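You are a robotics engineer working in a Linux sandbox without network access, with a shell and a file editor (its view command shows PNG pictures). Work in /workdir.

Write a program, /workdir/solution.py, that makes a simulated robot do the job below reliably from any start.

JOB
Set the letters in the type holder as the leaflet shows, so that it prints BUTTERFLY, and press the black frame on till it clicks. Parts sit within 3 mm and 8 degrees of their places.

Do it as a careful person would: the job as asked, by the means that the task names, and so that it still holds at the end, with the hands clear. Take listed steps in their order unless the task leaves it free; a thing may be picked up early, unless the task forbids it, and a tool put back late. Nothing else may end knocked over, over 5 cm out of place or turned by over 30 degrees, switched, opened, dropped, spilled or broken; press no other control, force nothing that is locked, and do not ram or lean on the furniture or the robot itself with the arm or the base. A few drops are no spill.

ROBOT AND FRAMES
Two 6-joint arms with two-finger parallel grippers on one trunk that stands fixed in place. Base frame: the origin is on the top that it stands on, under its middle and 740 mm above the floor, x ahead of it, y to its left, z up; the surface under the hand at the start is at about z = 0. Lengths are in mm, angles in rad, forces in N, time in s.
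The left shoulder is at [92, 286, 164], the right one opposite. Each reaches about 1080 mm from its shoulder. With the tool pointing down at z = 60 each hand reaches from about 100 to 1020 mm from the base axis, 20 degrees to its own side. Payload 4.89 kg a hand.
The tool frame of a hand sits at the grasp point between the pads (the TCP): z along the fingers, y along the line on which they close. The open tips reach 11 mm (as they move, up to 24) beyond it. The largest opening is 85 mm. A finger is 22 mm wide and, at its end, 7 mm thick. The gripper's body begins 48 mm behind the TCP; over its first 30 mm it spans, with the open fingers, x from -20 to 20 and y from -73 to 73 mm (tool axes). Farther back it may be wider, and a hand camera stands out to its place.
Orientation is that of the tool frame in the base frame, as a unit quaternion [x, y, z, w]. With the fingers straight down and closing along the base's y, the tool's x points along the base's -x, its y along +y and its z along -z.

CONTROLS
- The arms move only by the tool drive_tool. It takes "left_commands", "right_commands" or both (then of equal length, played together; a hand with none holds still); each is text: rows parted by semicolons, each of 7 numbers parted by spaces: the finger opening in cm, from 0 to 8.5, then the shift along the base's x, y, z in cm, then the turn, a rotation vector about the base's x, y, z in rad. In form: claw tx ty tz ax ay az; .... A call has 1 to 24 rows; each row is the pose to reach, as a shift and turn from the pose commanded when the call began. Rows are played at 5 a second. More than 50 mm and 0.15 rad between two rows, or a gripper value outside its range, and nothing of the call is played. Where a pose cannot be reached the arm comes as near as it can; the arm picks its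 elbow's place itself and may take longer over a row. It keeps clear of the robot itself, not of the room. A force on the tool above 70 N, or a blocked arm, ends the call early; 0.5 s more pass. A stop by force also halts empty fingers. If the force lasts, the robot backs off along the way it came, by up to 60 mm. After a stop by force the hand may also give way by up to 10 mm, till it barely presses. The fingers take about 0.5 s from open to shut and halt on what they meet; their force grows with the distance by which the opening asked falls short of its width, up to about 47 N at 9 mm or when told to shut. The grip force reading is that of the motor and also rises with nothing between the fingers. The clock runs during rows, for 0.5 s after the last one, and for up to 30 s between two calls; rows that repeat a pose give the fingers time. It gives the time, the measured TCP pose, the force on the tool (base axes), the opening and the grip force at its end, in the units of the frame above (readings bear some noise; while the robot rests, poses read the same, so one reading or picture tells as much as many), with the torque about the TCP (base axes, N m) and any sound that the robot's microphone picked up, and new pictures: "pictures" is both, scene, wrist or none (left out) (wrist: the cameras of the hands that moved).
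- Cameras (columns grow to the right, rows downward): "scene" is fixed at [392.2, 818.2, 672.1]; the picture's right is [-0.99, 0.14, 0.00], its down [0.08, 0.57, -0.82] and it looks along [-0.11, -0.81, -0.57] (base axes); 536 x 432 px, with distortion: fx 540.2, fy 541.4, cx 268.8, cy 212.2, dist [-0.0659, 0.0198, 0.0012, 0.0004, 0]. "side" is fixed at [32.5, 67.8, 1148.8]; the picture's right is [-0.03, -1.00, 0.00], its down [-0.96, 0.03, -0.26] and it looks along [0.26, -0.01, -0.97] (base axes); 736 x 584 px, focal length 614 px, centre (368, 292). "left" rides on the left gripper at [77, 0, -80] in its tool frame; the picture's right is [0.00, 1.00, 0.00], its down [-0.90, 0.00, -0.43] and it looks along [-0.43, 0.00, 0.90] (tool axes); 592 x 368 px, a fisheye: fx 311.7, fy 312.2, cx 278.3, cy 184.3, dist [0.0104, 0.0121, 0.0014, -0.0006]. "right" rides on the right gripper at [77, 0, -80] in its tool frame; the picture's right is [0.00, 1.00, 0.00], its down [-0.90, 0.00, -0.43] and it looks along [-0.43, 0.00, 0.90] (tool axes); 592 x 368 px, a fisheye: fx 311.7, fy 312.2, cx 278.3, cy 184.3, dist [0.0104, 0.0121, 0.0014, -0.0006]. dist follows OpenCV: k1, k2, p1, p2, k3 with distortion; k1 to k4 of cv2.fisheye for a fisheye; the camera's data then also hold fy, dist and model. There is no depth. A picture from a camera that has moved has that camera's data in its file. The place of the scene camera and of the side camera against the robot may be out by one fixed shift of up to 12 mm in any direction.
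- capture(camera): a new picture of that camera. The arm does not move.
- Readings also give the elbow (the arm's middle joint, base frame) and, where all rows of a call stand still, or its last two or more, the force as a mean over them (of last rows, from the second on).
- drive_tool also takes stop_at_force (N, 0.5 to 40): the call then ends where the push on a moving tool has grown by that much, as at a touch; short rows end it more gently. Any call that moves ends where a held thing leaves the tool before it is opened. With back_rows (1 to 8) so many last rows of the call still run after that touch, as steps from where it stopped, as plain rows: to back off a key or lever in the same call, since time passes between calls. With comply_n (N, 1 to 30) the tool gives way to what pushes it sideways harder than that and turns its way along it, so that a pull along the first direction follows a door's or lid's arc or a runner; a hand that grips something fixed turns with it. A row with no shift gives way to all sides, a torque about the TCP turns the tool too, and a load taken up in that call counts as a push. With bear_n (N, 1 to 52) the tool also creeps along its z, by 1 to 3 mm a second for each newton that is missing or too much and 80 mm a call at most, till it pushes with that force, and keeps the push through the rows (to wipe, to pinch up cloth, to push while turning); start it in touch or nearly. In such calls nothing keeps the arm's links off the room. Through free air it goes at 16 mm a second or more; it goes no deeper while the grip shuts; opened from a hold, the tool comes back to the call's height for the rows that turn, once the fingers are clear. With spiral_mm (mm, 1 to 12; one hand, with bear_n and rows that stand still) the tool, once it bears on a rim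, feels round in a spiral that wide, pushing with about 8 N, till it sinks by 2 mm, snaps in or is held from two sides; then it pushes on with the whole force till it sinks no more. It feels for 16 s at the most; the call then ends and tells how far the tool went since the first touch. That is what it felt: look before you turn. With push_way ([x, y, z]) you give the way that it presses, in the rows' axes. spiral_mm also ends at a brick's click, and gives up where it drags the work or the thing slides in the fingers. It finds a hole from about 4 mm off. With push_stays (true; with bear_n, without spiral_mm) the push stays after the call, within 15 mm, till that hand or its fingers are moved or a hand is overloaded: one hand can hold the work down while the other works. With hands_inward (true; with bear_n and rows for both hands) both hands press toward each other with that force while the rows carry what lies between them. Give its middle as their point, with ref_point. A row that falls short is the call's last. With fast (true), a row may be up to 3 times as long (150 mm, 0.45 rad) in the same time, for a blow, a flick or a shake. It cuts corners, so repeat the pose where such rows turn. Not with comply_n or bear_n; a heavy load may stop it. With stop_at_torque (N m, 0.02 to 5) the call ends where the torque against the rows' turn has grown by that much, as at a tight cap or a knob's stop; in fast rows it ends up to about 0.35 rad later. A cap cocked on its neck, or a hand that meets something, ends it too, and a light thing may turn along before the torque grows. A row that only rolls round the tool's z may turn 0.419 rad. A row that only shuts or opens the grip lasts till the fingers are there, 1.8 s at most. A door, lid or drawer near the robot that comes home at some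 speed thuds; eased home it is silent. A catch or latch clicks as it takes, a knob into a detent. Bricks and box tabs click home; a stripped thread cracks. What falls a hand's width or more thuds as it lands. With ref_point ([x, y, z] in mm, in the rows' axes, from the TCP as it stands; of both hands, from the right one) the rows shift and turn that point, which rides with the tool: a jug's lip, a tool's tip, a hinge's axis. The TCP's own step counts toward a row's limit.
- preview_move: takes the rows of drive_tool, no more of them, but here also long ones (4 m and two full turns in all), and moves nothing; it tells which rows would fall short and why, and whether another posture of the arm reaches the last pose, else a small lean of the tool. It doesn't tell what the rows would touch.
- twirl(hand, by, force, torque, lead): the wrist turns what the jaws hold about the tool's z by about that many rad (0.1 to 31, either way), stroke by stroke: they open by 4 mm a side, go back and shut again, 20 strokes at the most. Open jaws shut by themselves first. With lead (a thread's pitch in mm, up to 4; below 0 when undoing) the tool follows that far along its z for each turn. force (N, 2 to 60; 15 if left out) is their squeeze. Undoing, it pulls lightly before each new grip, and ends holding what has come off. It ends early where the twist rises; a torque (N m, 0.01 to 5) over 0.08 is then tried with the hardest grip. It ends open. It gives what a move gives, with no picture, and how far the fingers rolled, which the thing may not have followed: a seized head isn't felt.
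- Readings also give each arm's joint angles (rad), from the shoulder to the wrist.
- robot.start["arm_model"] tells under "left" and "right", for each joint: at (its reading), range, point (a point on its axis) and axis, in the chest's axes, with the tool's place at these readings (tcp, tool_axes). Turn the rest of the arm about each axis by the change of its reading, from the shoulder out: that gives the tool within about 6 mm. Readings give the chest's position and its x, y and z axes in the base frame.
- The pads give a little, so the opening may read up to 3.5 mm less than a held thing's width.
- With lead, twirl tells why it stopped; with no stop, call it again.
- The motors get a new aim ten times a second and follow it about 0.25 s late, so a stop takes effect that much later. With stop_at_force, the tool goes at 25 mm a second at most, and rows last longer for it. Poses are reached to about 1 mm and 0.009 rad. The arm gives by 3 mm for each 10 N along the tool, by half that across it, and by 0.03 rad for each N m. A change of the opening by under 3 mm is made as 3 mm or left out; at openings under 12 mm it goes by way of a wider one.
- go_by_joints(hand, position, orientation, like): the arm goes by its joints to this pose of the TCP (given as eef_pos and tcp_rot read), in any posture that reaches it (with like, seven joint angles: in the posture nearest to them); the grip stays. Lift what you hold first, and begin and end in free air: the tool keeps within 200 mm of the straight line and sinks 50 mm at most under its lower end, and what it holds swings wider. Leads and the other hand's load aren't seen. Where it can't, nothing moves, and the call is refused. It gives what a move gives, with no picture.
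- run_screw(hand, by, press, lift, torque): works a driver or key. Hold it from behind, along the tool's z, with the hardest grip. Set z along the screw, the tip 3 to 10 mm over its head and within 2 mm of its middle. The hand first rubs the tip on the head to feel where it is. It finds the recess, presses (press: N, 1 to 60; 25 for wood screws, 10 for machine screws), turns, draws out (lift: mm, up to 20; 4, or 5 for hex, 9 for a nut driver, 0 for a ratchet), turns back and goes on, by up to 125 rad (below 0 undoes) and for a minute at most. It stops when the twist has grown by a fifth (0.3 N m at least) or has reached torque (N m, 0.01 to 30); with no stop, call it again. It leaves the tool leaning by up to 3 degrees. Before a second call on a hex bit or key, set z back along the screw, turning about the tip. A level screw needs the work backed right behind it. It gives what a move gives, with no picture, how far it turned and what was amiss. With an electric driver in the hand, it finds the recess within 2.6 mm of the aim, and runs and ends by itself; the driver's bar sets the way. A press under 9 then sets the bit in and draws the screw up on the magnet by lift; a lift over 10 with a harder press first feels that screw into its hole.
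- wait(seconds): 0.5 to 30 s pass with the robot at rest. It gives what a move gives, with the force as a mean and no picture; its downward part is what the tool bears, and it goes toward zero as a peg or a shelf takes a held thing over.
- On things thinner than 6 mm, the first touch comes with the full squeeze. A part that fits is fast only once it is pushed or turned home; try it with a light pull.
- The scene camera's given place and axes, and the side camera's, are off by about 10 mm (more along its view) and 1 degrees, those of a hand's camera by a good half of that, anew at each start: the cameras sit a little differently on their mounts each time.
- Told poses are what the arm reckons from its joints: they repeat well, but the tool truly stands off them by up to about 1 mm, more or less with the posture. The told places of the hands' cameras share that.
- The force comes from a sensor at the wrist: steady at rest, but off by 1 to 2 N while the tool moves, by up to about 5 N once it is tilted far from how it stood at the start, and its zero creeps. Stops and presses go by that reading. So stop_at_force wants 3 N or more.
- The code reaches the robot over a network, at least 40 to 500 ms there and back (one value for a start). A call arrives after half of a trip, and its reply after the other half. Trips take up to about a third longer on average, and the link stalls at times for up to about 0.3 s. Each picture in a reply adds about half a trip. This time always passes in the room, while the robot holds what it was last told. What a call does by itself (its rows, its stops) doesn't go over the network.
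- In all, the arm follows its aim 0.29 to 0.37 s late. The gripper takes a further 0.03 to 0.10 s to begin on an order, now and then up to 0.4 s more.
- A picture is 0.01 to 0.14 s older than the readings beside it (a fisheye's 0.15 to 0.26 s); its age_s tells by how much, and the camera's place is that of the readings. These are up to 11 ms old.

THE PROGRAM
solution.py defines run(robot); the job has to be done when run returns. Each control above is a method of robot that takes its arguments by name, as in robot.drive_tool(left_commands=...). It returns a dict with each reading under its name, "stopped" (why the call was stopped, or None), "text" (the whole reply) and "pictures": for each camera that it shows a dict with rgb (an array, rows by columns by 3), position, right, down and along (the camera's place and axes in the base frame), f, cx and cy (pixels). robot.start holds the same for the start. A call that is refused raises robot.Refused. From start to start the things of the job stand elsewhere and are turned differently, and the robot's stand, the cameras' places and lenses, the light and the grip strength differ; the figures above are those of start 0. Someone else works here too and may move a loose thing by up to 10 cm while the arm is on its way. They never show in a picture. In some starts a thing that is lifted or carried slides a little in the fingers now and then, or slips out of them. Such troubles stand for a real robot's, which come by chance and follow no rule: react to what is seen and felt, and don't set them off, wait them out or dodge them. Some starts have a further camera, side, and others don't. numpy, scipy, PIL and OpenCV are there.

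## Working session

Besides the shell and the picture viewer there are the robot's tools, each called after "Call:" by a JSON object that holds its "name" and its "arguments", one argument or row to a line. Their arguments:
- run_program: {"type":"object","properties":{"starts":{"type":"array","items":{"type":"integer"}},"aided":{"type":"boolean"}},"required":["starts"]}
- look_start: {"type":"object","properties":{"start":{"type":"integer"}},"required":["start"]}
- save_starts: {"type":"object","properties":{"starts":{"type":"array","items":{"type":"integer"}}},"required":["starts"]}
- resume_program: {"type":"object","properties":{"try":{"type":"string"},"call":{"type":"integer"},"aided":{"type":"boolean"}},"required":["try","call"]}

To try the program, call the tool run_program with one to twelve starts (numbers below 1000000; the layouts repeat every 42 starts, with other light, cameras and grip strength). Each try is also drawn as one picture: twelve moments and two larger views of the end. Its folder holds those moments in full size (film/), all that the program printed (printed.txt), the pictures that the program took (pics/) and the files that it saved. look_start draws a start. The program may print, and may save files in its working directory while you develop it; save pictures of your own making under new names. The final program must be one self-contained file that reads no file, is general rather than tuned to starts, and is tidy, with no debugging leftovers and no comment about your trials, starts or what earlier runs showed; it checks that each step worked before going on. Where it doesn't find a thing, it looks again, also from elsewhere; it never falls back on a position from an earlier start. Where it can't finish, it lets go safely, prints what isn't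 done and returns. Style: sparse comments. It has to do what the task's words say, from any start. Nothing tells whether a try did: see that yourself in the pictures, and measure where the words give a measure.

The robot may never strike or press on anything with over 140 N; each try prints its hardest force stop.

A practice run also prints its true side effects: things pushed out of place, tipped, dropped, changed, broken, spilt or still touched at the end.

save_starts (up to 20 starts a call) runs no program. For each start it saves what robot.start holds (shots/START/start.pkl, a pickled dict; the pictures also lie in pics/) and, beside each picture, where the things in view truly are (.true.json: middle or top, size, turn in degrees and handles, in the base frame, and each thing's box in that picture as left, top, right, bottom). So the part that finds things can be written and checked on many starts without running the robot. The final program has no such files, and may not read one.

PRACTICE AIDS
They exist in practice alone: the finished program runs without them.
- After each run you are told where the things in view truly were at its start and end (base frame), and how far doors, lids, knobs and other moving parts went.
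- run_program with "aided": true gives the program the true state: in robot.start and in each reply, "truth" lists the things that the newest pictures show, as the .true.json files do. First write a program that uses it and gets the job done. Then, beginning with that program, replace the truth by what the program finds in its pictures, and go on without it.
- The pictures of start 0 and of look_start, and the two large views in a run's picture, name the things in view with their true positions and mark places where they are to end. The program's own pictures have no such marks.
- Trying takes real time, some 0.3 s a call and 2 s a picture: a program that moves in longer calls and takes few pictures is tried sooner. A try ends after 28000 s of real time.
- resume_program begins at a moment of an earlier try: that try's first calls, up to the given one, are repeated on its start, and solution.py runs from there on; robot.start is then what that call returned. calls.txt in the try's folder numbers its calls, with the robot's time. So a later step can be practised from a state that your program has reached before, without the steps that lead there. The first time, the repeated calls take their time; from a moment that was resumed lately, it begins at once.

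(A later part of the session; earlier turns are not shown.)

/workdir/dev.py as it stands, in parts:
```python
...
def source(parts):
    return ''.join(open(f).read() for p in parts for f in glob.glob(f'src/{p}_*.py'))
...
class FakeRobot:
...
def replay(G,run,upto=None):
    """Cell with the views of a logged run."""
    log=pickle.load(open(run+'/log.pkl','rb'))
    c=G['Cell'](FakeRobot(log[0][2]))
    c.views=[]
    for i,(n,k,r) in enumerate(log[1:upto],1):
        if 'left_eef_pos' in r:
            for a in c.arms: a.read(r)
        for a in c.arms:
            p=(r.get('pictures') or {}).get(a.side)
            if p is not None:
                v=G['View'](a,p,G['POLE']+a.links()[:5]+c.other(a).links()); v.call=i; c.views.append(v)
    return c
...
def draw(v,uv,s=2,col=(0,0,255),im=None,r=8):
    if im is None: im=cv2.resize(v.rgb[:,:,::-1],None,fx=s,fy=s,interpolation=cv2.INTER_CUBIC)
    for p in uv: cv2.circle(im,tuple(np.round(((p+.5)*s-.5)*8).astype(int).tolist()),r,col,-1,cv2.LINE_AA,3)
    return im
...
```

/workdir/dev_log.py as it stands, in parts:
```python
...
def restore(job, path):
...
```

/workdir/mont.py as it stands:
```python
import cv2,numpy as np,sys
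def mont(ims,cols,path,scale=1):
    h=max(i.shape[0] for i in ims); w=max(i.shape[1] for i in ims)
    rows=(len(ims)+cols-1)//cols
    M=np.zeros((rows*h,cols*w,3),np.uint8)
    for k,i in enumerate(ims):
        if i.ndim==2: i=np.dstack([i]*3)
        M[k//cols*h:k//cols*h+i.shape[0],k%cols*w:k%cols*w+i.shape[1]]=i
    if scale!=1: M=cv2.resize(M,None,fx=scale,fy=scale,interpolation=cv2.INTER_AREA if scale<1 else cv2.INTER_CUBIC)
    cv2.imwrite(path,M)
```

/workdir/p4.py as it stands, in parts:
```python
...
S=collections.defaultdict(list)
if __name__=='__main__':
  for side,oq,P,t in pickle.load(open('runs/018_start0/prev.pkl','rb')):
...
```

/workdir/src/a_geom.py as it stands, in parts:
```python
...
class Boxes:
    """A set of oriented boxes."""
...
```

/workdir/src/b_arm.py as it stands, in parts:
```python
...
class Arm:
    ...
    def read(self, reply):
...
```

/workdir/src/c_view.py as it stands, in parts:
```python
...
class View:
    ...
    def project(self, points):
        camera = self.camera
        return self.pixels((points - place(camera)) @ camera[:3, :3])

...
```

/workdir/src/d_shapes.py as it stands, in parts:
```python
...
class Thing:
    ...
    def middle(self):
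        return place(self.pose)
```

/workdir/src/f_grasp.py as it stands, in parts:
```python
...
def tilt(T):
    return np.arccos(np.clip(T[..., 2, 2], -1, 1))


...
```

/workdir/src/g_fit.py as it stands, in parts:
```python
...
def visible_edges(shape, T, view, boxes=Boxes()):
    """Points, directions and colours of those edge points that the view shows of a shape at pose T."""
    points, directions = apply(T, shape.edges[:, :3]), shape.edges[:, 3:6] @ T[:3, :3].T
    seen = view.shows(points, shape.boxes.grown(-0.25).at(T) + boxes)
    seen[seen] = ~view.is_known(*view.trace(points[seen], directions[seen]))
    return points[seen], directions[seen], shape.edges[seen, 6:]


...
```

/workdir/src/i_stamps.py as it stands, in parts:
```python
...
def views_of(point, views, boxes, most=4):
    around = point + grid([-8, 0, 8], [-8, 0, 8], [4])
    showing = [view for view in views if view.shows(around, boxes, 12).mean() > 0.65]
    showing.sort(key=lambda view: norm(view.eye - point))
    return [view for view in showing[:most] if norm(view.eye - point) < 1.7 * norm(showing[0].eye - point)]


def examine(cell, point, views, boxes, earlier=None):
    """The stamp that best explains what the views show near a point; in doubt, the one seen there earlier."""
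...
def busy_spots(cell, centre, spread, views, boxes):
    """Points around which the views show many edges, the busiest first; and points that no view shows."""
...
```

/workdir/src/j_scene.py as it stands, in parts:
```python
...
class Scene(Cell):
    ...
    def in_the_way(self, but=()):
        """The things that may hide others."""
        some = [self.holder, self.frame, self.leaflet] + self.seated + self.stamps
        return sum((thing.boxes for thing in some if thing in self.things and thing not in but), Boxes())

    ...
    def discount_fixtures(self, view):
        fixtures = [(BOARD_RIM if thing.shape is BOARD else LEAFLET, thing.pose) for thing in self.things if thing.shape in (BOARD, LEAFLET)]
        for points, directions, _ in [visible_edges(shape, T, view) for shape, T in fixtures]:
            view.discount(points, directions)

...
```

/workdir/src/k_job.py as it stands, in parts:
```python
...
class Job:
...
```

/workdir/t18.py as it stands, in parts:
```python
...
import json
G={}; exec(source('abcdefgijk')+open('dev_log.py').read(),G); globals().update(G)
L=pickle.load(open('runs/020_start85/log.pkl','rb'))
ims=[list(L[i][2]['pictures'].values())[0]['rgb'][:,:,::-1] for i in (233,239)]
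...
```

```bash
cd /workdir; grep -E "^(18[0-5]) " runs/020_start86/notes.txt | cut -c1-100; grep -E "^(3[3-9]|4[0-6]) " runs/020_start85/notes.txt | grep -v search | cut -c1-110; cat > t19.py <<'E'
from dev import *
G={}; exec(source('abcdefgijk')+open('dev_log.py').read(),G); globals().update(G); G['note']=lambda *a:None
def load(r,st):
    L=pickle.load(open(f'runs/{r}/log.pkl','rb')); job=Job(FakeRobot(L[0][2])); restore(job,f'runs/{r}/state_{st}.pkl'); s=job.scene
    c=replay(G,f'runs/{r}')
    for a,b in zip(c.arms,s.arms): a.mount=b.mount
    return L,job,s,{v.call:v for v in c.views}
def crop(v,p,th=None,s=3,w=130):
    im=draw(v,v.project(visible_edges(th.shape,th.pose,v)[0]) if th else [],s,r=7)
    return cv2.getRectSubPix(im,(w*3,w*3),tuple(map(float,v.project(np.array(p,float))*s)))
if __name__=='__main__':
    ims=[]
    L,job,s,V=load('020_start85','s'); B=[t for t in s.stamps if t.letter=='B'][0]; print(B.merit,B.likeness)
    for i in 33,35:
        v=V[i]; s.discount_fixtures(v); e=examine(s,B.middle,[v],s.in_the_way([B]),B); print(i,e.merit,e.match,e.likeness,e.middle,tilt(e.pose)); ims.append(crop(v,B.middle,e))
    for i in range(36,46):
        r=L[i][2]
        if 'left_eef_pos' in r: print(i,r['left_eef_pos'],r['left_force'],r['left_finger_gap'],str(r['stopped'])[:20])
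    L,job,s,V=load('020_start86',7)
    v=V[max(k for k in V if k<=183)]; print(v.call); ims.append(crop(v,s.holder.middle+[0,30,30],s.holder,1.3))
    L,job,s,V=load('020_start87','s'); p=np.array([256,20,7.]); W=[v for k,v in V.items() if k<32]
    for v in W: s.discount_fixtures(v)
    boxes=s.in_the_way(s.stamps); some=views_of(p,W,boxes); print([v.call for v in some])
    e=examine(s,p,some,boxes); print(e.merit,e.middle,[(t.letter,t.middle.round().tolist(),round(float(t.merit),2)) for t in s.stamps if norm(t.middle-p)<90 or not t.letter])
    sp,_=busy_spots(s,s.holder.middle,(330,470),W,boxes); print([q for q in sp if norm(q-p)<50])
    ims+=[crop(v,p,e) for v in some[:1]]
    for k,v in V.items():
        if k>31 and k<108 and views_of(p,[v],Boxes()) and norm(v.eye-p)<300: print(k,round(float(examine(s,p,[v],boxes).merit),2),round(float(examine(s,np.array([206,28,7.]),[v],boxes).merit),2),end='; ')
    ims+=[crop(V[k],p) for k in (34,44) if k in V][:2]
    mont(ims,3,'v/a.png')
E
python3 t19.py
```

```text
181 486s holder 0.46 [ 0.23 -0.35  0.18 -0.   -0.    0.01]
181 486s holder 0.47 [ 0.23 -0.36  0.17 -0.   -0.    0.01]
181 486s hold [0.58 0.59] [ 0.25  0.9  -0.17  0.01  0.    0.  ]
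183 490s holder 0.33 [0.3  0.1  0.08 0.   0.   0.  ]
184 493s trouble the holder has moved
33 124s lost [307.59 443.49  17.76]
35 134s > B B [309.08 442.8   18.17] 22 ('left', 0.7, -1) False
38 141s seen B 0.47 0.94 [-0.74  0.45 -0.36 -0.03  0.04  0.18]
41 146s trouble stopped in row 7 (left hand): the force on the tool changed by as much as was asked; the comma
41 146s > B B [308.34 443.25  17.81] 23 ('left', 0.7, np.int64(164)) [510.  400.   15.5]
43 150s seen B 0.47 0.94 [0. 0. 0. 0. 0. 0.]
45 154s gap 17.90
0.7756380200245194 0.867000945821368
33 0.36617516308705617 0.40617516308705615 0.0 [306.95 445.06  17.56] 0.287006871247009
35 0.9125175232154678 0.6339046347532762 0.9686128884621916 [307.77 443.19  18.13] 0.40506901431991404
37 [304.4, 449.7, 137.9] [1.3, 0.4, -0.4] 30.4 None
38 [304.0, 449.6, 87.9] [1.6, 0.1, -0.1] 30.4 None
39 [302.9, 451.2, 53.9] [0.4, 1.3, 2.7] 30.7 stopped in row 7 (le
40 [303.0, 451.2, 54.3] [1.0, 2.2, 3.4] 30.4 None
41 [302.4, 449.4, 103.2] [1.7, 0.5, -0.5] 30.4 None
43 [308.7, 452.0, 87.5] [2.1, 0.9, 0.2] 30.4 None
44 [308.6, 452.1, 37.8] [2.6, 1.2, 0.2] 30.4 None
45 [308.6, 452.2, 37.9] [2.5, 1.0, 0.5] 17.9 None
183
[8, 5, 20, 21]
0.7256406423483742 [255.8   19.67   7.  ] [('R', [246.0, 92.0, 23.0], 0.93), (None, [256.0, 20.0, 7.0], 0.72), (None, [480.0, 11.0, 7.0], 0.69), (None, [476.0, -225.0, 7.0], 0.64)]
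[array([259.13,  13.17,  16.  ]), array([255.13,  33.17,  16.  ]), array([299.13,  -2.83,  16.  ])]
32 0.57 0.0; 67 0.23 0.38; 79 0.21 0.26; 85 0.21 0.82; 
```

View /workdir/v/a.png

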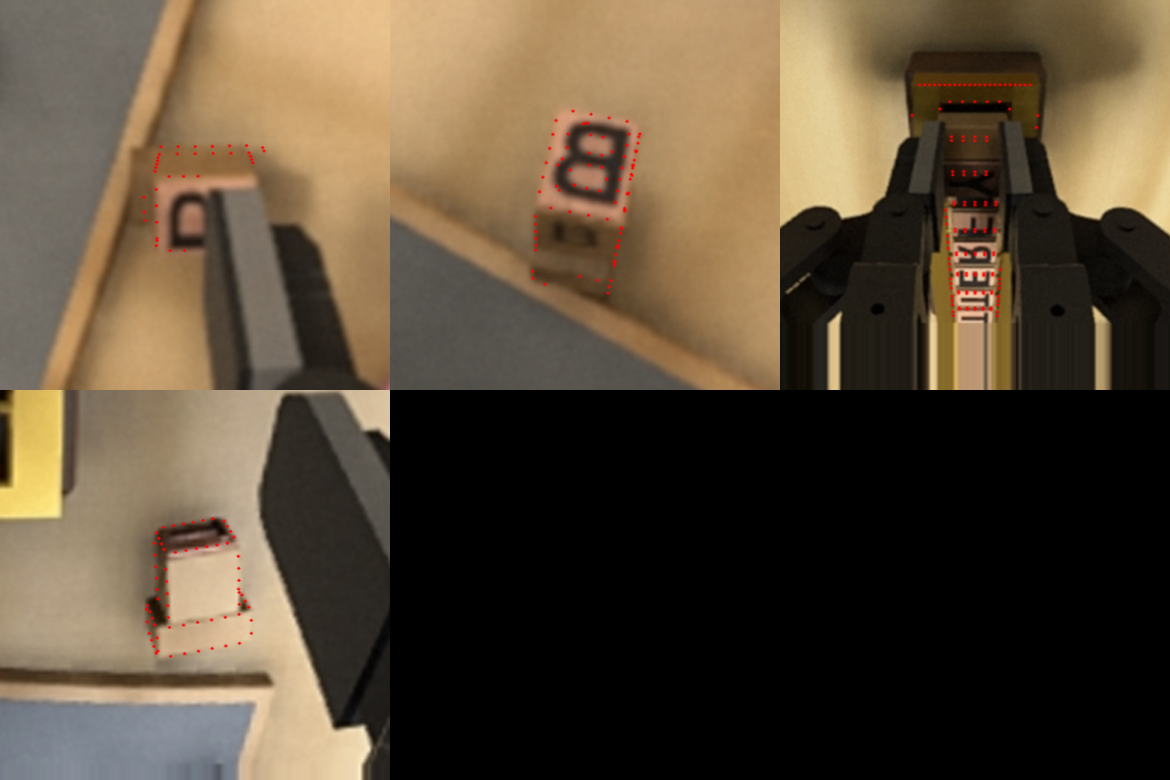

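```bash
cd /workdir; wc -l src/*.py dev_log.py dev.py; cat build.sh; cat src/a_geom.py src/b_arm.py
```

```text
  161 src/a_geom.py
  162 src/b_arm.py
  146 src/c_view.py
   75 src/d_shapes.py
  163 src/e_cell.py
  157 src/f_grasp.py
  106 src/g_fit.py
  200 src/i_stamps.py
  286 src/j_scene.py
  326 src/k_job.py
   47 dev_log.py
   56 dev.py
 1885 total
cat src/[a-z]_*.py "$@" dev_log.py > solution.py; python3 -c "import solution"
"""Set the stamps of BUTTERFLY in the type holder and press the black frame on.

Everything is found with the hand cameras, by fitting edge models of the things
to pictures. Lengths are in mm, angles in rad, poses are 4 x 4 matrices.
"""
import functools
import heapq
import itertools

import cv2
import numpy as np
from numpy.linalg import inv, norm
from scipy.optimize import least_squares
from scipy.spatial.transform import Rotation

WORD = 'BUTTERFLY'
X, Y, Z = np.eye(3)


class Trouble(Exception):
    """A step did not work."""


class NoWay(Trouble):
    """The arm cannot get there."""


class Lost(Trouble):
    """A thing is not where it should be."""

    def __init__(self, where):
        super().__init__('a thing is not where it should be')
        self.where = where


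# ---------------------------------------------------------------- geometry

def dot(a, b):
    return (a * b).sum(-1)


def unit(v):
    return v / norm(v, axis=-1, keepdims=True)


def rot(v):
    v = np.array(v, float)
    return Rotation.from_rotvec(v.reshape(-1, 3)).as_matrix().reshape(v.shape + (3,))


def rotvec(R):
    return Rotation.from_matrix(R.reshape(-1, 3, 3)).as_rotvec().reshape(R.shape[:-1])


def pose(p=(0, 0, 0), R=np.eye(3)):
    p, R = np.asarray(p, float), np.asarray(R, float)
    T = np.zeros(np.broadcast_shapes(p.shape[:-1], R.shape[:-2]) + (4, 4))
    T[..., :3, :3], T[..., :3, 3], T[..., 3, 3] = R, p, 1
    return T


def turn(axis, angle):
    return pose(R=rot(np.multiply.outer(angle, axis)))


def twist(v):
    return pose(v[:3], rot(v[3:]))


def place(T):
    return T[..., :3, 3]


def yaw(T):
    return np.arctan2(T[1, 0], T[0, 0])


def apply(T, points):
    return np.asarray(points) @ np.swapaxes(T[..., :3, :3], -1, -2) + (place(T) if T.ndim == 2 else place(T)[..., None, :])


def offset(a, b):
    """Shift and turn, in base axes, that lead from pose a to pose b."""
    return np.concatenate([place(b) - place(a), rotvec(b[..., :3, :3] @ a[:3, :3].T)], -1)


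def displaced(T, step):
    return pose(place(T) + step[..., :3], rot(step[..., 3:]) @ T[:3, :3])


def line(a, b, spacing=8):
    step = offset(a, b)
    count = int(max(norm(step[:3]) / spacing, norm(step[3:]) / 0.025)) + 1
    return displaced(a, np.outer(np.arange(1, count + 1) / count, step))


def grid(*axes):
    return np.stack(np.meshgrid(*axes, indexing='ij'), -1).reshape(-1, len(axes)).astype(float)


def segment_distance(a, b, c, d):
    u, v, w = b - a, d - c, a - c
    uu, uv, vv, uw, vw = dot(u, u), dot(u, v), dot(v, v), dot(u, w), dot(v, w)
    s = np.clip((uv * vw - vv * uw) / (uu * vv - uv * uv + 1e-6), 0, 1)
    t = np.clip((uv * s + vw) / vv, 0, 1)
    s = np.clip((uv * t - uw) / uu, 0, 1)
    return norm(w + s[..., None] * u - t[..., None] * v, axis=-1)


class Boxes:
    """A set of oriented boxes."""

    def __init__(self, poses=np.zeros((0, 4, 4)), halves=np.zeros((0, 3))):
        self.poses, self.halves = poses, halves

    @classmethod
    def spanning(cls, *spans):
        """Each span is (x0, x1, y0, y1, z0, z1)."""
        spans = np.array(spans, float).reshape(-1, 3, 2)
        return cls(pose(spans.mean(2)), abs(spans[..., 1] - spans[..., 0]) / 2)

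    def __add__(self, other):
        return Boxes(np.concatenate([self.poses, other.poses]), np.concatenate([self.halves, other.halves]))

    def at(self, T):
        return Boxes(T @ self.poses, self.halves)

    def grown(self, by):
        return Boxes(self.poses, self.halves + by)

    def local(self, points):
        return np.einsum('...bi,bij->...bj', points[..., None, :] - place(self.poses), self.poses[:, :3, :3])

    def distance(self, points):
        """From each point to the nearest box; below zero inside."""
        beyond = abs(self.local(points)) - self.halves
        return (norm(np.maximum(beyond, 0), axis=-1) + np.minimum(beyond.max(-1), 0)).min(-1, initial=1e3)

    def hide(self, points, eye):
        start = self.local(points)
        way = self.local(eye) - start + 1e-9
        t0, t1 = (-self.halves - start) / way, (self.halves - start) / way
        enter, leave = np.minimum(t0, t1).max(-1), np.maximum(t0, t1).min(-1)
        return (np.maximum(enter, 0) < np.minimum(leave, 1)).any(-1)

    def gap_to(self, other, poses, most=40):
        """Lower bound of the distance to the other boxes, with these carried to each of the poses."""
        mine = poses[:, None] @ self.poses
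        size = norm(self.halves, axis=1)
        least = np.full(mine.shape[:2], float(most))
        for local, half in zip(inv(other.poses), other.halves):
            near = (abs(apply(local, place(mine))) - half).max(-1) < size + most
            if near.any():
                T, halves = local @ mine[near], self.halves[near.nonzero()[1]]
                R, p = T[:, :3, :3], place(T)
                theirs = abs(p) - half - dot(abs(R), halves[:, None])
                own = abs((R * p[..., None]).sum(-2)) - halves - half @ abs(R)
                least[near] = np.minimum(least[near], np.maximum(theirs, own).max(-1))
        return least.min(-1, initial=most)


# ---------------------------------------------------------------- the arms

DOWN = pose(R=np.diag([-1, 1, -1]))
MOUNT = pose([77, 0, -80], np.column_stack([Y, unit(np.array([-.9026, 0, -.4305])), unit(np.array([-.4305, 0, .9026]))]))
MOUNT_SLACK = np.array([5, 5, 9, 0.01, 0.01, 0.01])
JOINT_LOW = np.array([-2.6, -1.5, 0.3, -1.0, 0.35, -2.95])
JOINT_HIGH = np.array([2.6, 1.85, 2.74, 4.6, 2.8, 2.95])
POLE = [(0 * Z, 30 * Z, 62), (20 * X + 80 * Z, -90 * X + 80 * Z, 42), (-30 * X + 60 * Z, -300 * X + 900 * Z, 63)]
WIDE = 85


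def fingertip(gap):
    """How far the fingers reach beyond the TCP."""
    return np.interp(gap, [18, 42, 60, 85], [24.2, 22.1, 18.9, 11])


def hand_boxes(gap, fingers_only=False):
    """Fingers, body and camera in the tool frame."""
    tip, inner = fingertip(gap), gap / 2
    spans = []
    for side in (-1, 1):
        spans += [(-11, 11, side * inner, side * (inner + 7.5), tip - 12, tip),
                  (-11, 11, side * inner, side * (inner + 13.5), tip - 45, tip - 12),
                  (-17, 17, side * inner, side * min(inner + 42, 74), -50, tip - 45)]
    if not fingers_only:
        spans += [(-20, 20, -64 - gap / 9, 64 + gap / 9, -95, -48), (-40, 40, -42, 42, -165, -92),
                  (62, 101, -17, 17, -119, -79), (-59, -39, -20, 20, -125, -83)]
    return Boxes.spanning(*spans)


class Arm:
    def __init__(self, robot, side):
        self.robot, self.side = robot, side
        self.sign = 1 if side == 'right' else -1
        self.shoulder = np.array([60, -420 * self.sign, 164.])
        self.mount, self.sounds = pose(), ''
        self.read(robot.start)
        self.aim = self.tcp
        self.opening = WIDE

    def read(self, reply):
        def value(name):
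            return np.array(reply[f'{self.side}_{name}'], float)
        self.tcp = pose(value('eef_pos'), Rotation.from_quat(value('tcp_rot')).as_matrix())
        self.joints = np.delete(value('joint angles'), 2)
        self.gap, self.force = float(value('finger_gap')), value('force')
        self.reply = reply
        self.sounds += str(reply.get('heard', ''))

    def plane(self, azimuth):
        """Radial and sideways axes of the arm's plane."""
        c, s = np.cos(azimuth), self.sign * np.sin(azimuth)
        return np.stack([c, s, 0 * c], -1), self.sign * np.stack([-s, c, 0 * c], -1)

    def chain(self, joints):
        """Tool poses, and the links as capsules: those of the upper arm, and those from the forearm on."""
        radial, side = self.plane(joints[..., 0])
        q = np.moveaxis(joints, -1, 0)[..., None]
        upper, fore, wrist = (np.sin(t) * radial + np.cos(t) * Z for t in (q[1], q[1] + q[2], q[1] + q[2] - q[3] + np.pi / 2))
        z = np.cos(q[4]) * side + np.sin(q[4]) * np.cross(self.sign * side, wrist)
        x = -wrist * np.cos(q[5]) - self.sign * np.cross(z, wrist) * np.sin(q[5])
        y = np.cross(z, x)
        base = self.shoulder + 0 * side
        elbow = base + 425 * upper
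        w1 = elbow + 392 * fore
        w2 = w1 + 134 * side
        tcp = w2 + 100 * wrist + 242.2 * z
        trunk = [(base - 150 * Z, base - 140 * Z, 95), (base - 100 * Z, base + 13 * Z, 97),
                 (base + 38 * side, base + 137 * side, 95), (base + 138 * side, elbow + 138 * side, 68),
                 (elbow + 20 * side, elbow + 150 * side, 75), (elbow + 7 * side, w1 + 7 * side, 52)]
        hand = [(w1 - 13 * side, w2, 42), (w2 - 7 * wrist, w2 + 95 * wrist, 49), (tcp - 262 * z, tcp - 80 * z, 41),
                (tcp - 72 * z - 42 * y, tcp - 72 * z + 42 * y, 21), (tcp - 101 * z + 30 * x, tcp - 101 * z + 80 * x, 14),
                (tcp - 40 * z, tcp + 7 * z, 19)]
        return pose(tcp, np.stack([x, y, z], -1)), trunk, hand

    def solve(self, T):
        """Joint angles with the elbow up; nan where there are none."""
        x, z = T[..., :3, 0], T[..., :3, 2]
        centre = place(T) - 242.2 * z - self.shoulder
        with np.errstate(invalid='ignore', divide='ignore'):
            q0 = self.sign * np.arctan2(centre[..., 1], centre[..., 0]) - np.arcsin(134 / norm(centre[..., :2], axis=-1))
            radial, side = self.plane(q0)
            q4 = np.arccos(dot(z, side))
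            wrist = np.cross(z, self.sign * side) / np.sin(q4)[..., None]
            out, up = dot(centre - 100 * wrist, radial), (centre - 100 * wrist)[..., 2]
            q2 = np.arccos((out ** 2 + up ** 2 - 425 ** 2 - 392 ** 2) / (2 * 425 * 392))
            q1 = np.arctan2(out, up) - np.arctan2(392 * np.sin(q2), 425 + 392 * np.cos(q2))
            q3 = q1 + q2 + np.pi - (np.arctan2(dot(wrist, radial), wrist[..., 2]) + np.pi / 2) % (2 * np.pi)
            q5 = np.arctan2(-self.sign * dot(x, np.cross(z, wrist)), -dot(x, wrist))
        return np.stack([q0, q1, q2, q3, q4, q5], -1)

    def links(self, joints=None):
        _, trunk, hand = self.chain(self.joints if joints is None else joints)
        return trunk + hand

    def freedom(self, joints, others):
        """Room, in mm, to the joints' ends, the arm's own links and the other capsules."""
        _, trunk, hand = self.chain(joints)
        pairs = itertools.chain(itertools.product(trunk[:4], hand[1:]), itertools.product(trunk[5:], hand[3:]),
                                itertools.product(others, trunk[3:] + hand))
        room = 200 * np.minimum(joints - JOINT_LOW, JOINT_HIGH - joints).min(-1)
        for (a, b, r), (c, d, s) in pairs:
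            room = np.minimum(room, segment_distance(a, b, c, d) - r - s)
        return np.nan_to_num(room, nan=-1e3)

    def rows(self, steps, opening):
        text = ';'.join('%.2f %.4f %.4f %.4f %.5f %.5f %.5f' % (opening / 10, *step[:3] / 10, *step[3:]) for step in steps)
        return {f'{self.side}_commands': text}

    def drive(self, steps, opening=None, **options):
        """One call; the steps lead from the commanded pose. Tells why it was stopped, if it was."""
        self.opening = self.opening if opening is None else opening
        self.read(self.robot.drive_tool(**self.rows(steps, self.opening), **options))
        self.aim = displaced(self.aim, steps[-1])
        miss = offset(self.aim, self.tcp)
        slack = np.repeat([0.9, 0.008], 3)
        if norm(miss[:3]) > 3 or norm(miss[3:]) > 0.03:
            slack = 0.5 * slack * (abs(miss) < slack)
        self.aim = displaced(self.aim, miss - np.clip(miss, -slack, slack))
        return self.reply['stopped']

    def follow(self, path, opening=None, hold=0, stride=46, **options):
        """Run along closely spaced poses in as few rows as are allowed."""
        while len(path):
            steps, picked, last = offset(self.aim, path), [], np.zeros(6)
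            for i, step in enumerate(steps):
                ahead = steps[min(i + 1, len(steps) - 1)] - last
                if i == len(steps) - 1 or norm(ahead[:3]) > stride or norm(ahead[3:]) > 0.145:
                    picked.append(step)
                    last = step
                    if len(picked) == 24 - hold or norm(step[3:]) > 2.7:
                        break
            end, path = path[i], path[i + 1:]
            extra = {k: v for k, v in options.items() if k != 'pictures' or not len(path)}
            stopped = self.drive(picked + [last] * (0 if len(path) else hold), opening, **extra)
            if stopped or norm(offset(end, self.tcp)[:3]) > 4 or norm(offset(end, self.tcp)[3:]) > 0.04:
                return stopped or 'fell short'
        return None

    def slide(self, goal, opening=None, **options):
        return self.follow(line(self.aim, goal, options.get('stride', 32) / 4), opening, **options)

    def withdraw(self, shift, **options):
        """Move away from what the hand touches; losing that touch may end a call early."""
        goal = pose(shift) @ self.aim
        return self.slide(goal, **options) and self.slide(goal, **options)

    def grip(self, opening):
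        self.drive(np.zeros((3, 6)), opening)

    def confirms(self, paths):
        """Whether the robot itself finds these paths within reach."""
        total = sum(len(path) for path in paths)
        counts = [1 + (24 - len(paths)) * len(path) // total for path in paths]
        some = [path[np.linspace(len(path) - 1, 0, count, endpoint=False).astype(int)[::-1]] for path, count in zip(paths, counts)]
        steps = offset(self.aim, np.concatenate(some))
        for before, step in zip(steps[:-1], steps[1:]):
            if dot(before[3:], step[3:]) < -4:
                step[3:] -= 2 * np.pi * unit(step[3:])
        return 'fall short' not in self.robot.preview_move(**self.rows(steps, self.opening))['text']
```

```bash
cd /workdir; cat src/j_scene.py
```

```text
# ---------------------------------------------------------------- keeping track of the table

class Scene(Cell):
    """The cell, with what the cameras have found in it."""

    def __init__(self, robot):
        super().__init__(robot)
        self.frame = self.leaflet = None
        self.seated, self.unseen = [], np.zeros((0, 3))
        self.unknown = Thing(Shape([], Boxes.spanning((0, 750, -700, 700, 0, 70), (690, 900, -900, 900, 0, 1200))))
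        self.ends = {self.right: Thing(WALL, ACROSS @ pose(570 * X)), self.left: Thing(SHELF, inv(ACROSS) @ pose(570 * X))}
        self.slope = Thing(Shape([], (LEAFLET.boxes.grown(260 * Y)).at(pose(390 * X))))
        self.things = [self.unknown, self.slope, *self.ends.values()]

    @property
    def stamps(self):
        return [thing for thing in self.things if isinstance(thing, Stamp) and thing not in self.seated]

    def in_the_way(self, but=()):
        """The things that may hide others."""
        some = [self.holder, self.frame, self.leaflet] + self.seated + self.stamps
        return sum((thing.boxes for thing in some if thing in self.things and thing not in but), Boxes())

    def replace(self, old, new):
        self.things = [thing for thing in self.things if thing is not old] + [new] * (new is not None)
        return new

    def discount_fixtures(self, view):
        fixtures = [(BOARD_RIM if thing.shape is BOARD else LEAFLET, thing.pose) for thing in self.things if thing.shape in (BOARD, LEAFLET)]
        for points, directions, _ in [visible_edges(shape, T, view) for shape, T in fixtures]:
            view.discount(points, directions)

    def overview(self, arm, x, y):
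        view = self.look(np.array([x, y, 0.]), 400, arms=[arm], right=Y)
        if view is None:
            raise Trouble('the table cannot be seen')
        return view

    def find_holder(self, arm):
        for x, y in (330, 0), (260, -100), (260, 100):
            view = self.overview(arm, x, y)
            holder, match = locate(HOLDER, pose([x - 50, y, 0]) @ ACROSS, (160, 200), 0.5, [view], 5, (-12, 0, 12), LEVEL + 12 * np.eye(6)[2])
            if match > 0.5:
                ray = holder.middle + HOLDER_TOP * Z - view.eye
                return Thing(HOLDER, pose(-ray * holder.middle[2] / ray[2]) @ holder.pose), view
        raise Trouble('the holder is not to be seen')

    def calibrate(self, arm):
        """Find the holder and, from several views of it, how the arm's camera sits."""
        for attempt in range(3):
            if attempt or self.holder is None:
                holder, self.survey_view = self.find_holder(arm)
                self.holder = self.replace(self.holder, holder)
            views = [self.look(self.holder.middle + 16 * Z, 190 + 15 * attempt, arms=[arm], right=right)
                     for right in (Y, arm.sign * X, -arm.sign * X)]
            if all(views) and calibrate(arm, self.holder, views) > 0.5:
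                return views
        raise Trouble('the views of the holder do not agree')

    def find_surroundings(self, arm):
        """The board and the table's end on one side, and whatever else lies about there."""
        x, y, _ = self.holder.middle
        for shift in 0, 70, -70:
            view = self.overview(arm, x + 30 - abs(shift), y - (320 + shift) * arm.sign)
            board, match = locate(BOARD, pose([x + 50, y - 245 * arm.sign, 0]), (130, 130), 0.4, [view], 6)
            if match > 0.3:
                self.things.append(board)
                break
        end, match = locate(self.ends[arm].shape, pose([x, y, 0]) @ self.ends[arm].pose @ pose(80 * X), (0, 130), 0, [view], 3)
        if match > 0.3:
            self.ends[arm] = self.replace(self.ends[arm], end)
        return view

    def find_clutter(self, views):
        """Mark everything large that is neither bare table nor known."""
        xs, ys = np.arange(130, 700, 10), np.arange(-750, 750, 10)
        points = grid(xs, ys, [5])
        known = sum((thing.boxes for thing in self.things), Boxes()).grown(12)
        odd = np.zeros(len(points), np.uint8)
        for view in views:
            seen = view.shows(points, known) & (norm(points - view.eye, axis=1) < 600)
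            colours = view.chroma(points[seen])
            odd[seen] |= (colours - np.median(colours, 0)) @ [0.7, 0.7] > 0.25
        odd = cv2.morphologyEx(odd.reshape(len(xs), -1), cv2.MORPH_CLOSE, disc(1))
        odd = cv2.morphologyEx(odd, cv2.MORPH_OPEN, np.ones((3, 3)))
        spans = []
        for i in range(0, len(xs), 3):
            runs = np.flatnonzero(np.diff(odd[i:i + 3].max(0), prepend=0, append=0)).reshape(-1, 2)
            spans += [(xs[i] - 5, xs[i] + 25, ys[a] - 5, ys[b - 1] + 5, 0, 60) for a, b in runs]
        self.things.append(Thing(Shape([], Boxes.spanning(*spans))))

    def tour(self, arm):
        """Views of one side of the table."""
        stops = [(170, 170), (170, 340), (0, 340), (0, 170), (-170, 340), (-170, 170), (170 * arm.sign, 0)]
        x, y, _ = self.holder.middle
        views = [self.look(np.array([max(110, x + dx), y - dy * arm.sign, 15]), 235, 1e-3 * X + Z, 0.6, [arm]) for dx, dy in stops]
        return [view for view in views if view]

    def survey(self):
        for arm in self.arms:
            self.rise(arm, 350)
        views, wide = [], []
        for arm in self.right, self.left:
            views += self.calibrate(arm)
            if arm is self.right:
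                self.leaflet, match = locate(LEAFLET, pose(self.holder.middle + 200 * X), (120, 120), 0.2, [self.survey_view], 6)
                if match > 0.25:
                    self.slope.pose = self.leaflet.pose @ pose(-390 * X)
            wide.append(self.find_surroundings(arm))
            views += self.tour(arm)
        boards = [thing for thing in self.things if thing.shape is BOARD]
        fit([self.holder] + boards, views + wide, (3, 2, 2, 1.5), arms=self.arms)
        self.leaflet, match = locate(LEAFLET, pose((self.holder.middle - self.leaflet.middle) * Y) @ self.leaflet.pose, (0, 120), 0, views, 3)
        if match > 0.25:
            self.replace(self.slope, self.leaflet)
        self.find_frame(wide[:1], views)
        self.replace(self.unknown, Thing(WALL, self.leaflet.pose @ pose(180 * X)))
        self.find_clutter(wide)
        self.unseen = self.scan(views, self.holder.middle, (330, 470))

    def find_frame(self, wide, near):
        around = pose(self.holder.middle + [130, -260, FRAME_REST]) @ ACROSS
        frame, match = locate(FRAME, around, (150, 180), 0.6, wide)
        near = views_of(frame.middle, near, Boxes())
        if near:
            frame, match = locate(FRAME, frame.pose, (10, 16), 0.04, near, 2)
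        if match > 0.3:
            self.frame = self.replace(self.frame, frame)

    def seat(self, index):
        return self.holder.pose @ pose([pocket_x(index), 0, POCKET_FLOOR + HALF_HEIGHT])

    def frame_seat(self):
        return self.holder.pose @ pose(HOLDER_TOP * Z)

    def follow_holder(self, view, spread, swing, hidden=Boxes()):
        """Measure the holder anew, and carry its stamps along. Tells whether it was seen."""
        guesses = [pose(self.holder.middle * [1, 1, 0]) @ turn(Z, yaw(self.holder.pose))]
        hidden = hidden + self.in_the_way([self.holder] + self.seated)
        if spread:
            guesses.append(locate(HOLDER, guesses[0], (spread, spread), swing, [view], 2 + spread / 50, boxes=hidden)[0].pose)
        best, least = None, 0.38
        for T in guesses:
            holder, change = Thing(HOLDER, T, NEARLY_LEVEL), T @ inv(self.holder.pose)
            match = fit([holder], [view], (3, 2, 1.5), sum((stamp.boxes.at(change) for stamp in self.seated), hidden))
            note('holder', match, offset(self.holder.pose, holder.pose))  # dev
            if match > least:
                best, least = holder, match + 0.03
        if best:
            self.holder = self.replace(self.holder, best)
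            for index, stamp in enumerate(self.seated):
                stamp.pose = self.seat(index)
        return best is not None

    def recover_holder(self, arm):
        for shift in 0 * Y, 90 * Y, -90 * Y:
            view = self.look(self.holder.middle + shift + 30 * Z, 260, arms=[arm])
            if view and self.follow_holder(view, 130, 0.8):
                return
        raise Trouble('the holder is not to be seen')

    def follow_frame(self, views):
        """Measure the frame anew, close to where it is thought to be. Tells whether it was seen."""
        frame, match = locate(FRAME, self.frame.pose, (12, 12), 0.05, views, 2, slack=self.frame.slack, boxes=self.in_the_way([self.frame]))
        note('frame', match, offset(self.frame.pose, frame.pose))  # dev
        if match > 0.4:
            frame.failed = self.frame.failed
            self.frame = self.replace(self.frame, frame)
        return match > 0.4

    def sight_frame(self, hint):
        """Find the frame where it was last seen, or else near the hint, or anywhere on that side."""
        if hint is None and self.frame:
            view = self.look(self.frame.middle, 230)
            if view and self.follow_frame([view]):
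                return view
            hint = self.frame.middle
        self.frame = self.replace(self.frame, None)
        places = [] if hint is None else [hint, hint + 90 * Y, hint - 90 * Y]
        for point in places + list(self.holder.middle + grid([90, -90], [-280, -140, 0, 140], [0])):
            point = point * [1, 1, 0]
            view = self.look(point, 300)
            if view:
                frame, match = locate(FRAME, pose(point) @ ACROSS, (126, 126), np.pi / 2, [view], 6, (4, 20, 42), ANYHOW)
                note('frame search', match, frame.middle)  # dev
                closer = match > 0.3 and self.look(frame.middle, 210)
                if closer and fit([frame], [view, closer], (4, 3, 2, 2), self.in_the_way()) > 0.4:
                    self.frame = self.replace(None, self.settled(frame))
                    return closer
        raise Trouble('the frame is not to be seen')

    def settled(self, frame):
        """A frame that was measured freely, put level at the height where it would lie, if it nearly does."""
        T = frame.pose @ HALF_TURN if frame.pose[:3, 0] @ self.holder.pose[:3, 0] < 0 else frame.pose
        for height in 0, BOARD_TOP, FRAME_REST, HOLDER_TOP:
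            if abs(frame.middle[2] - height) < 2.5 and abs(T[2, 0]) < 0.02:
                return Thing(FRAME, pose([*frame.middle[:2], height]) @ turn(Z, yaw(T)))
        return Thing(FRAME, T, HELD)

    def scan(self, views, centre, spread, earlier=None):
        """Add the stamps that the views show around a point. Tells which places they leave unseen."""
        boxes = self.in_the_way()
        for view in views:
            self.discount_fixtures(view)
        busy, unseen = busy_spots(self, centre, spread, views, boxes)
        clutter = sum((thing.boxes for thing in self.things if not len(thing.shape.edges)), Boxes())
        self.things += find_stamps(self, [spot for spot in busy if clutter.distance(spot) > -12], views, boxes, earlier)
        return unseen

    def review(self, stamp, view):
        """Look for a stamp where it is thought to be, and for new ones around it. Gives None if it is gone."""
        if not views_of(stamp.middle, [view], self.in_the_way([stamp])):
            return stamp
        self.things.remove(stamp)
        known = self.stamps
        self.scan([view], stamp.middle, (60, 60), stamp)
        for new in self.stamps:
            if new not in known and new.is_at(stamp):
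                new.inherit(stamp)
                return new
        return None

    def inspect(self, stamp):
        """One more look at a stamp whose letter is in doubt: first from above, then at its rubber face."""
        stamp.looks += 1
        if stamp.looks == 1:
            view = self.look(stamp.middle, 160)
            if view:
                self.review(stamp, view)
        elif tilt(stamp.pose) < 2:
            view = self.look(stamp.middle, 150, stamp.pose[:3, 2] + 0.8 * Z, 0.45)
            if view:
                again = Stamp(stamp.pose, stamp.slack)
                again.study([view], self.in_the_way([stamp]))
                if again.letter:
                    again.inherit(stamp)
                    self.replace(stamp, again)

    def search_at(self, point):
        view = self.look(point * [1, 1, 0] + 15 * Z, 235)
        if view:
            for stamp in self.stamps:
                if norm((stamp.middle - point)[:2]) < 110:
                    self.review(stamp, view)
            self.scan([view], point, (150, 150))
            self.unseen = self.unseen[(norm(self.unseen - point, axis=1) > 130) | ~view.shows(self.unseen, margin=15)]
        self.unseen = self.unseen[norm((self.unseen - point)[:, :2], axis=1) > 60]

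    def blind_spot(self):
        """The middle of the largest patch of open table that no picture has shown."""
        points = self.unseen[::7]
        points = points[(points[:, 0] > 20) & (self.obstacles().distance(points) > 12)]
        for a, b, radius in POLE[:1] + self.left.links()[:1] + self.right.links()[:1]:
            points = points[norm((points - a)[:, :2], axis=1) > radius]
        counts = (norm(points[:, None] - points, axis=-1) < 70).sum(1)
        return points[counts.argmax()] if counts.max(initial=0) > 8 else None

    def candidates(self, letter, hint):
        """Stamps that bear the letter, or may do so. The search goes on for as long as there are none."""
        places = [] if hint is None else [hint] + list(hint + grid([-90, 90], [-90, 90], [0]))
        tours = list(self.arms)
        for _ in range(60):
            named = [stamp for stamp in self.stamps if stamp.letter == letter]
            doubtful = [stamp for stamp in self.stamps if stamp.likeness < 0.8 and stamp.looks < 2]
            unread = [stamp for stamp in self.stamps if stamp.letter is None and stamp.match > 0.48 and tilt(stamp.pose) > 0.6]
            if named:
                return named
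            elif len(places) > 4:
                self.search_at(places.pop(0))
            elif doubtful:
                self.inspect(max(doubtful, key=lambda stamp: stamp.merit - 0.1 * stamp.looks - bool(stamp.letter)))
            elif unread:
                return unread
            elif places:
                self.search_at(places.pop(0))
            elif self.blind_spot() is not None:
                self.search_at(self.blind_spot())
            elif tours:
                arm = tours.pop()
                views = self.tour(arm)
                self.things = [thing for thing in self.things if thing not in self.stamps or not views_of(thing.middle, views, Boxes())]
                self.scan(views, self.holder.middle - 200 * arm.sign * Y, (330, 320))
            else:
                break
            note('search', letter, ' '.join('%s%d,%d:%.2f' % (s.letter or '?', *s.middle[:2], s.merit) for s in self.stamps if s.likeness < 0.85 or s.letter == letter))  # dev
        raise Trouble(f'no stamp {letter} is to be seen')
```

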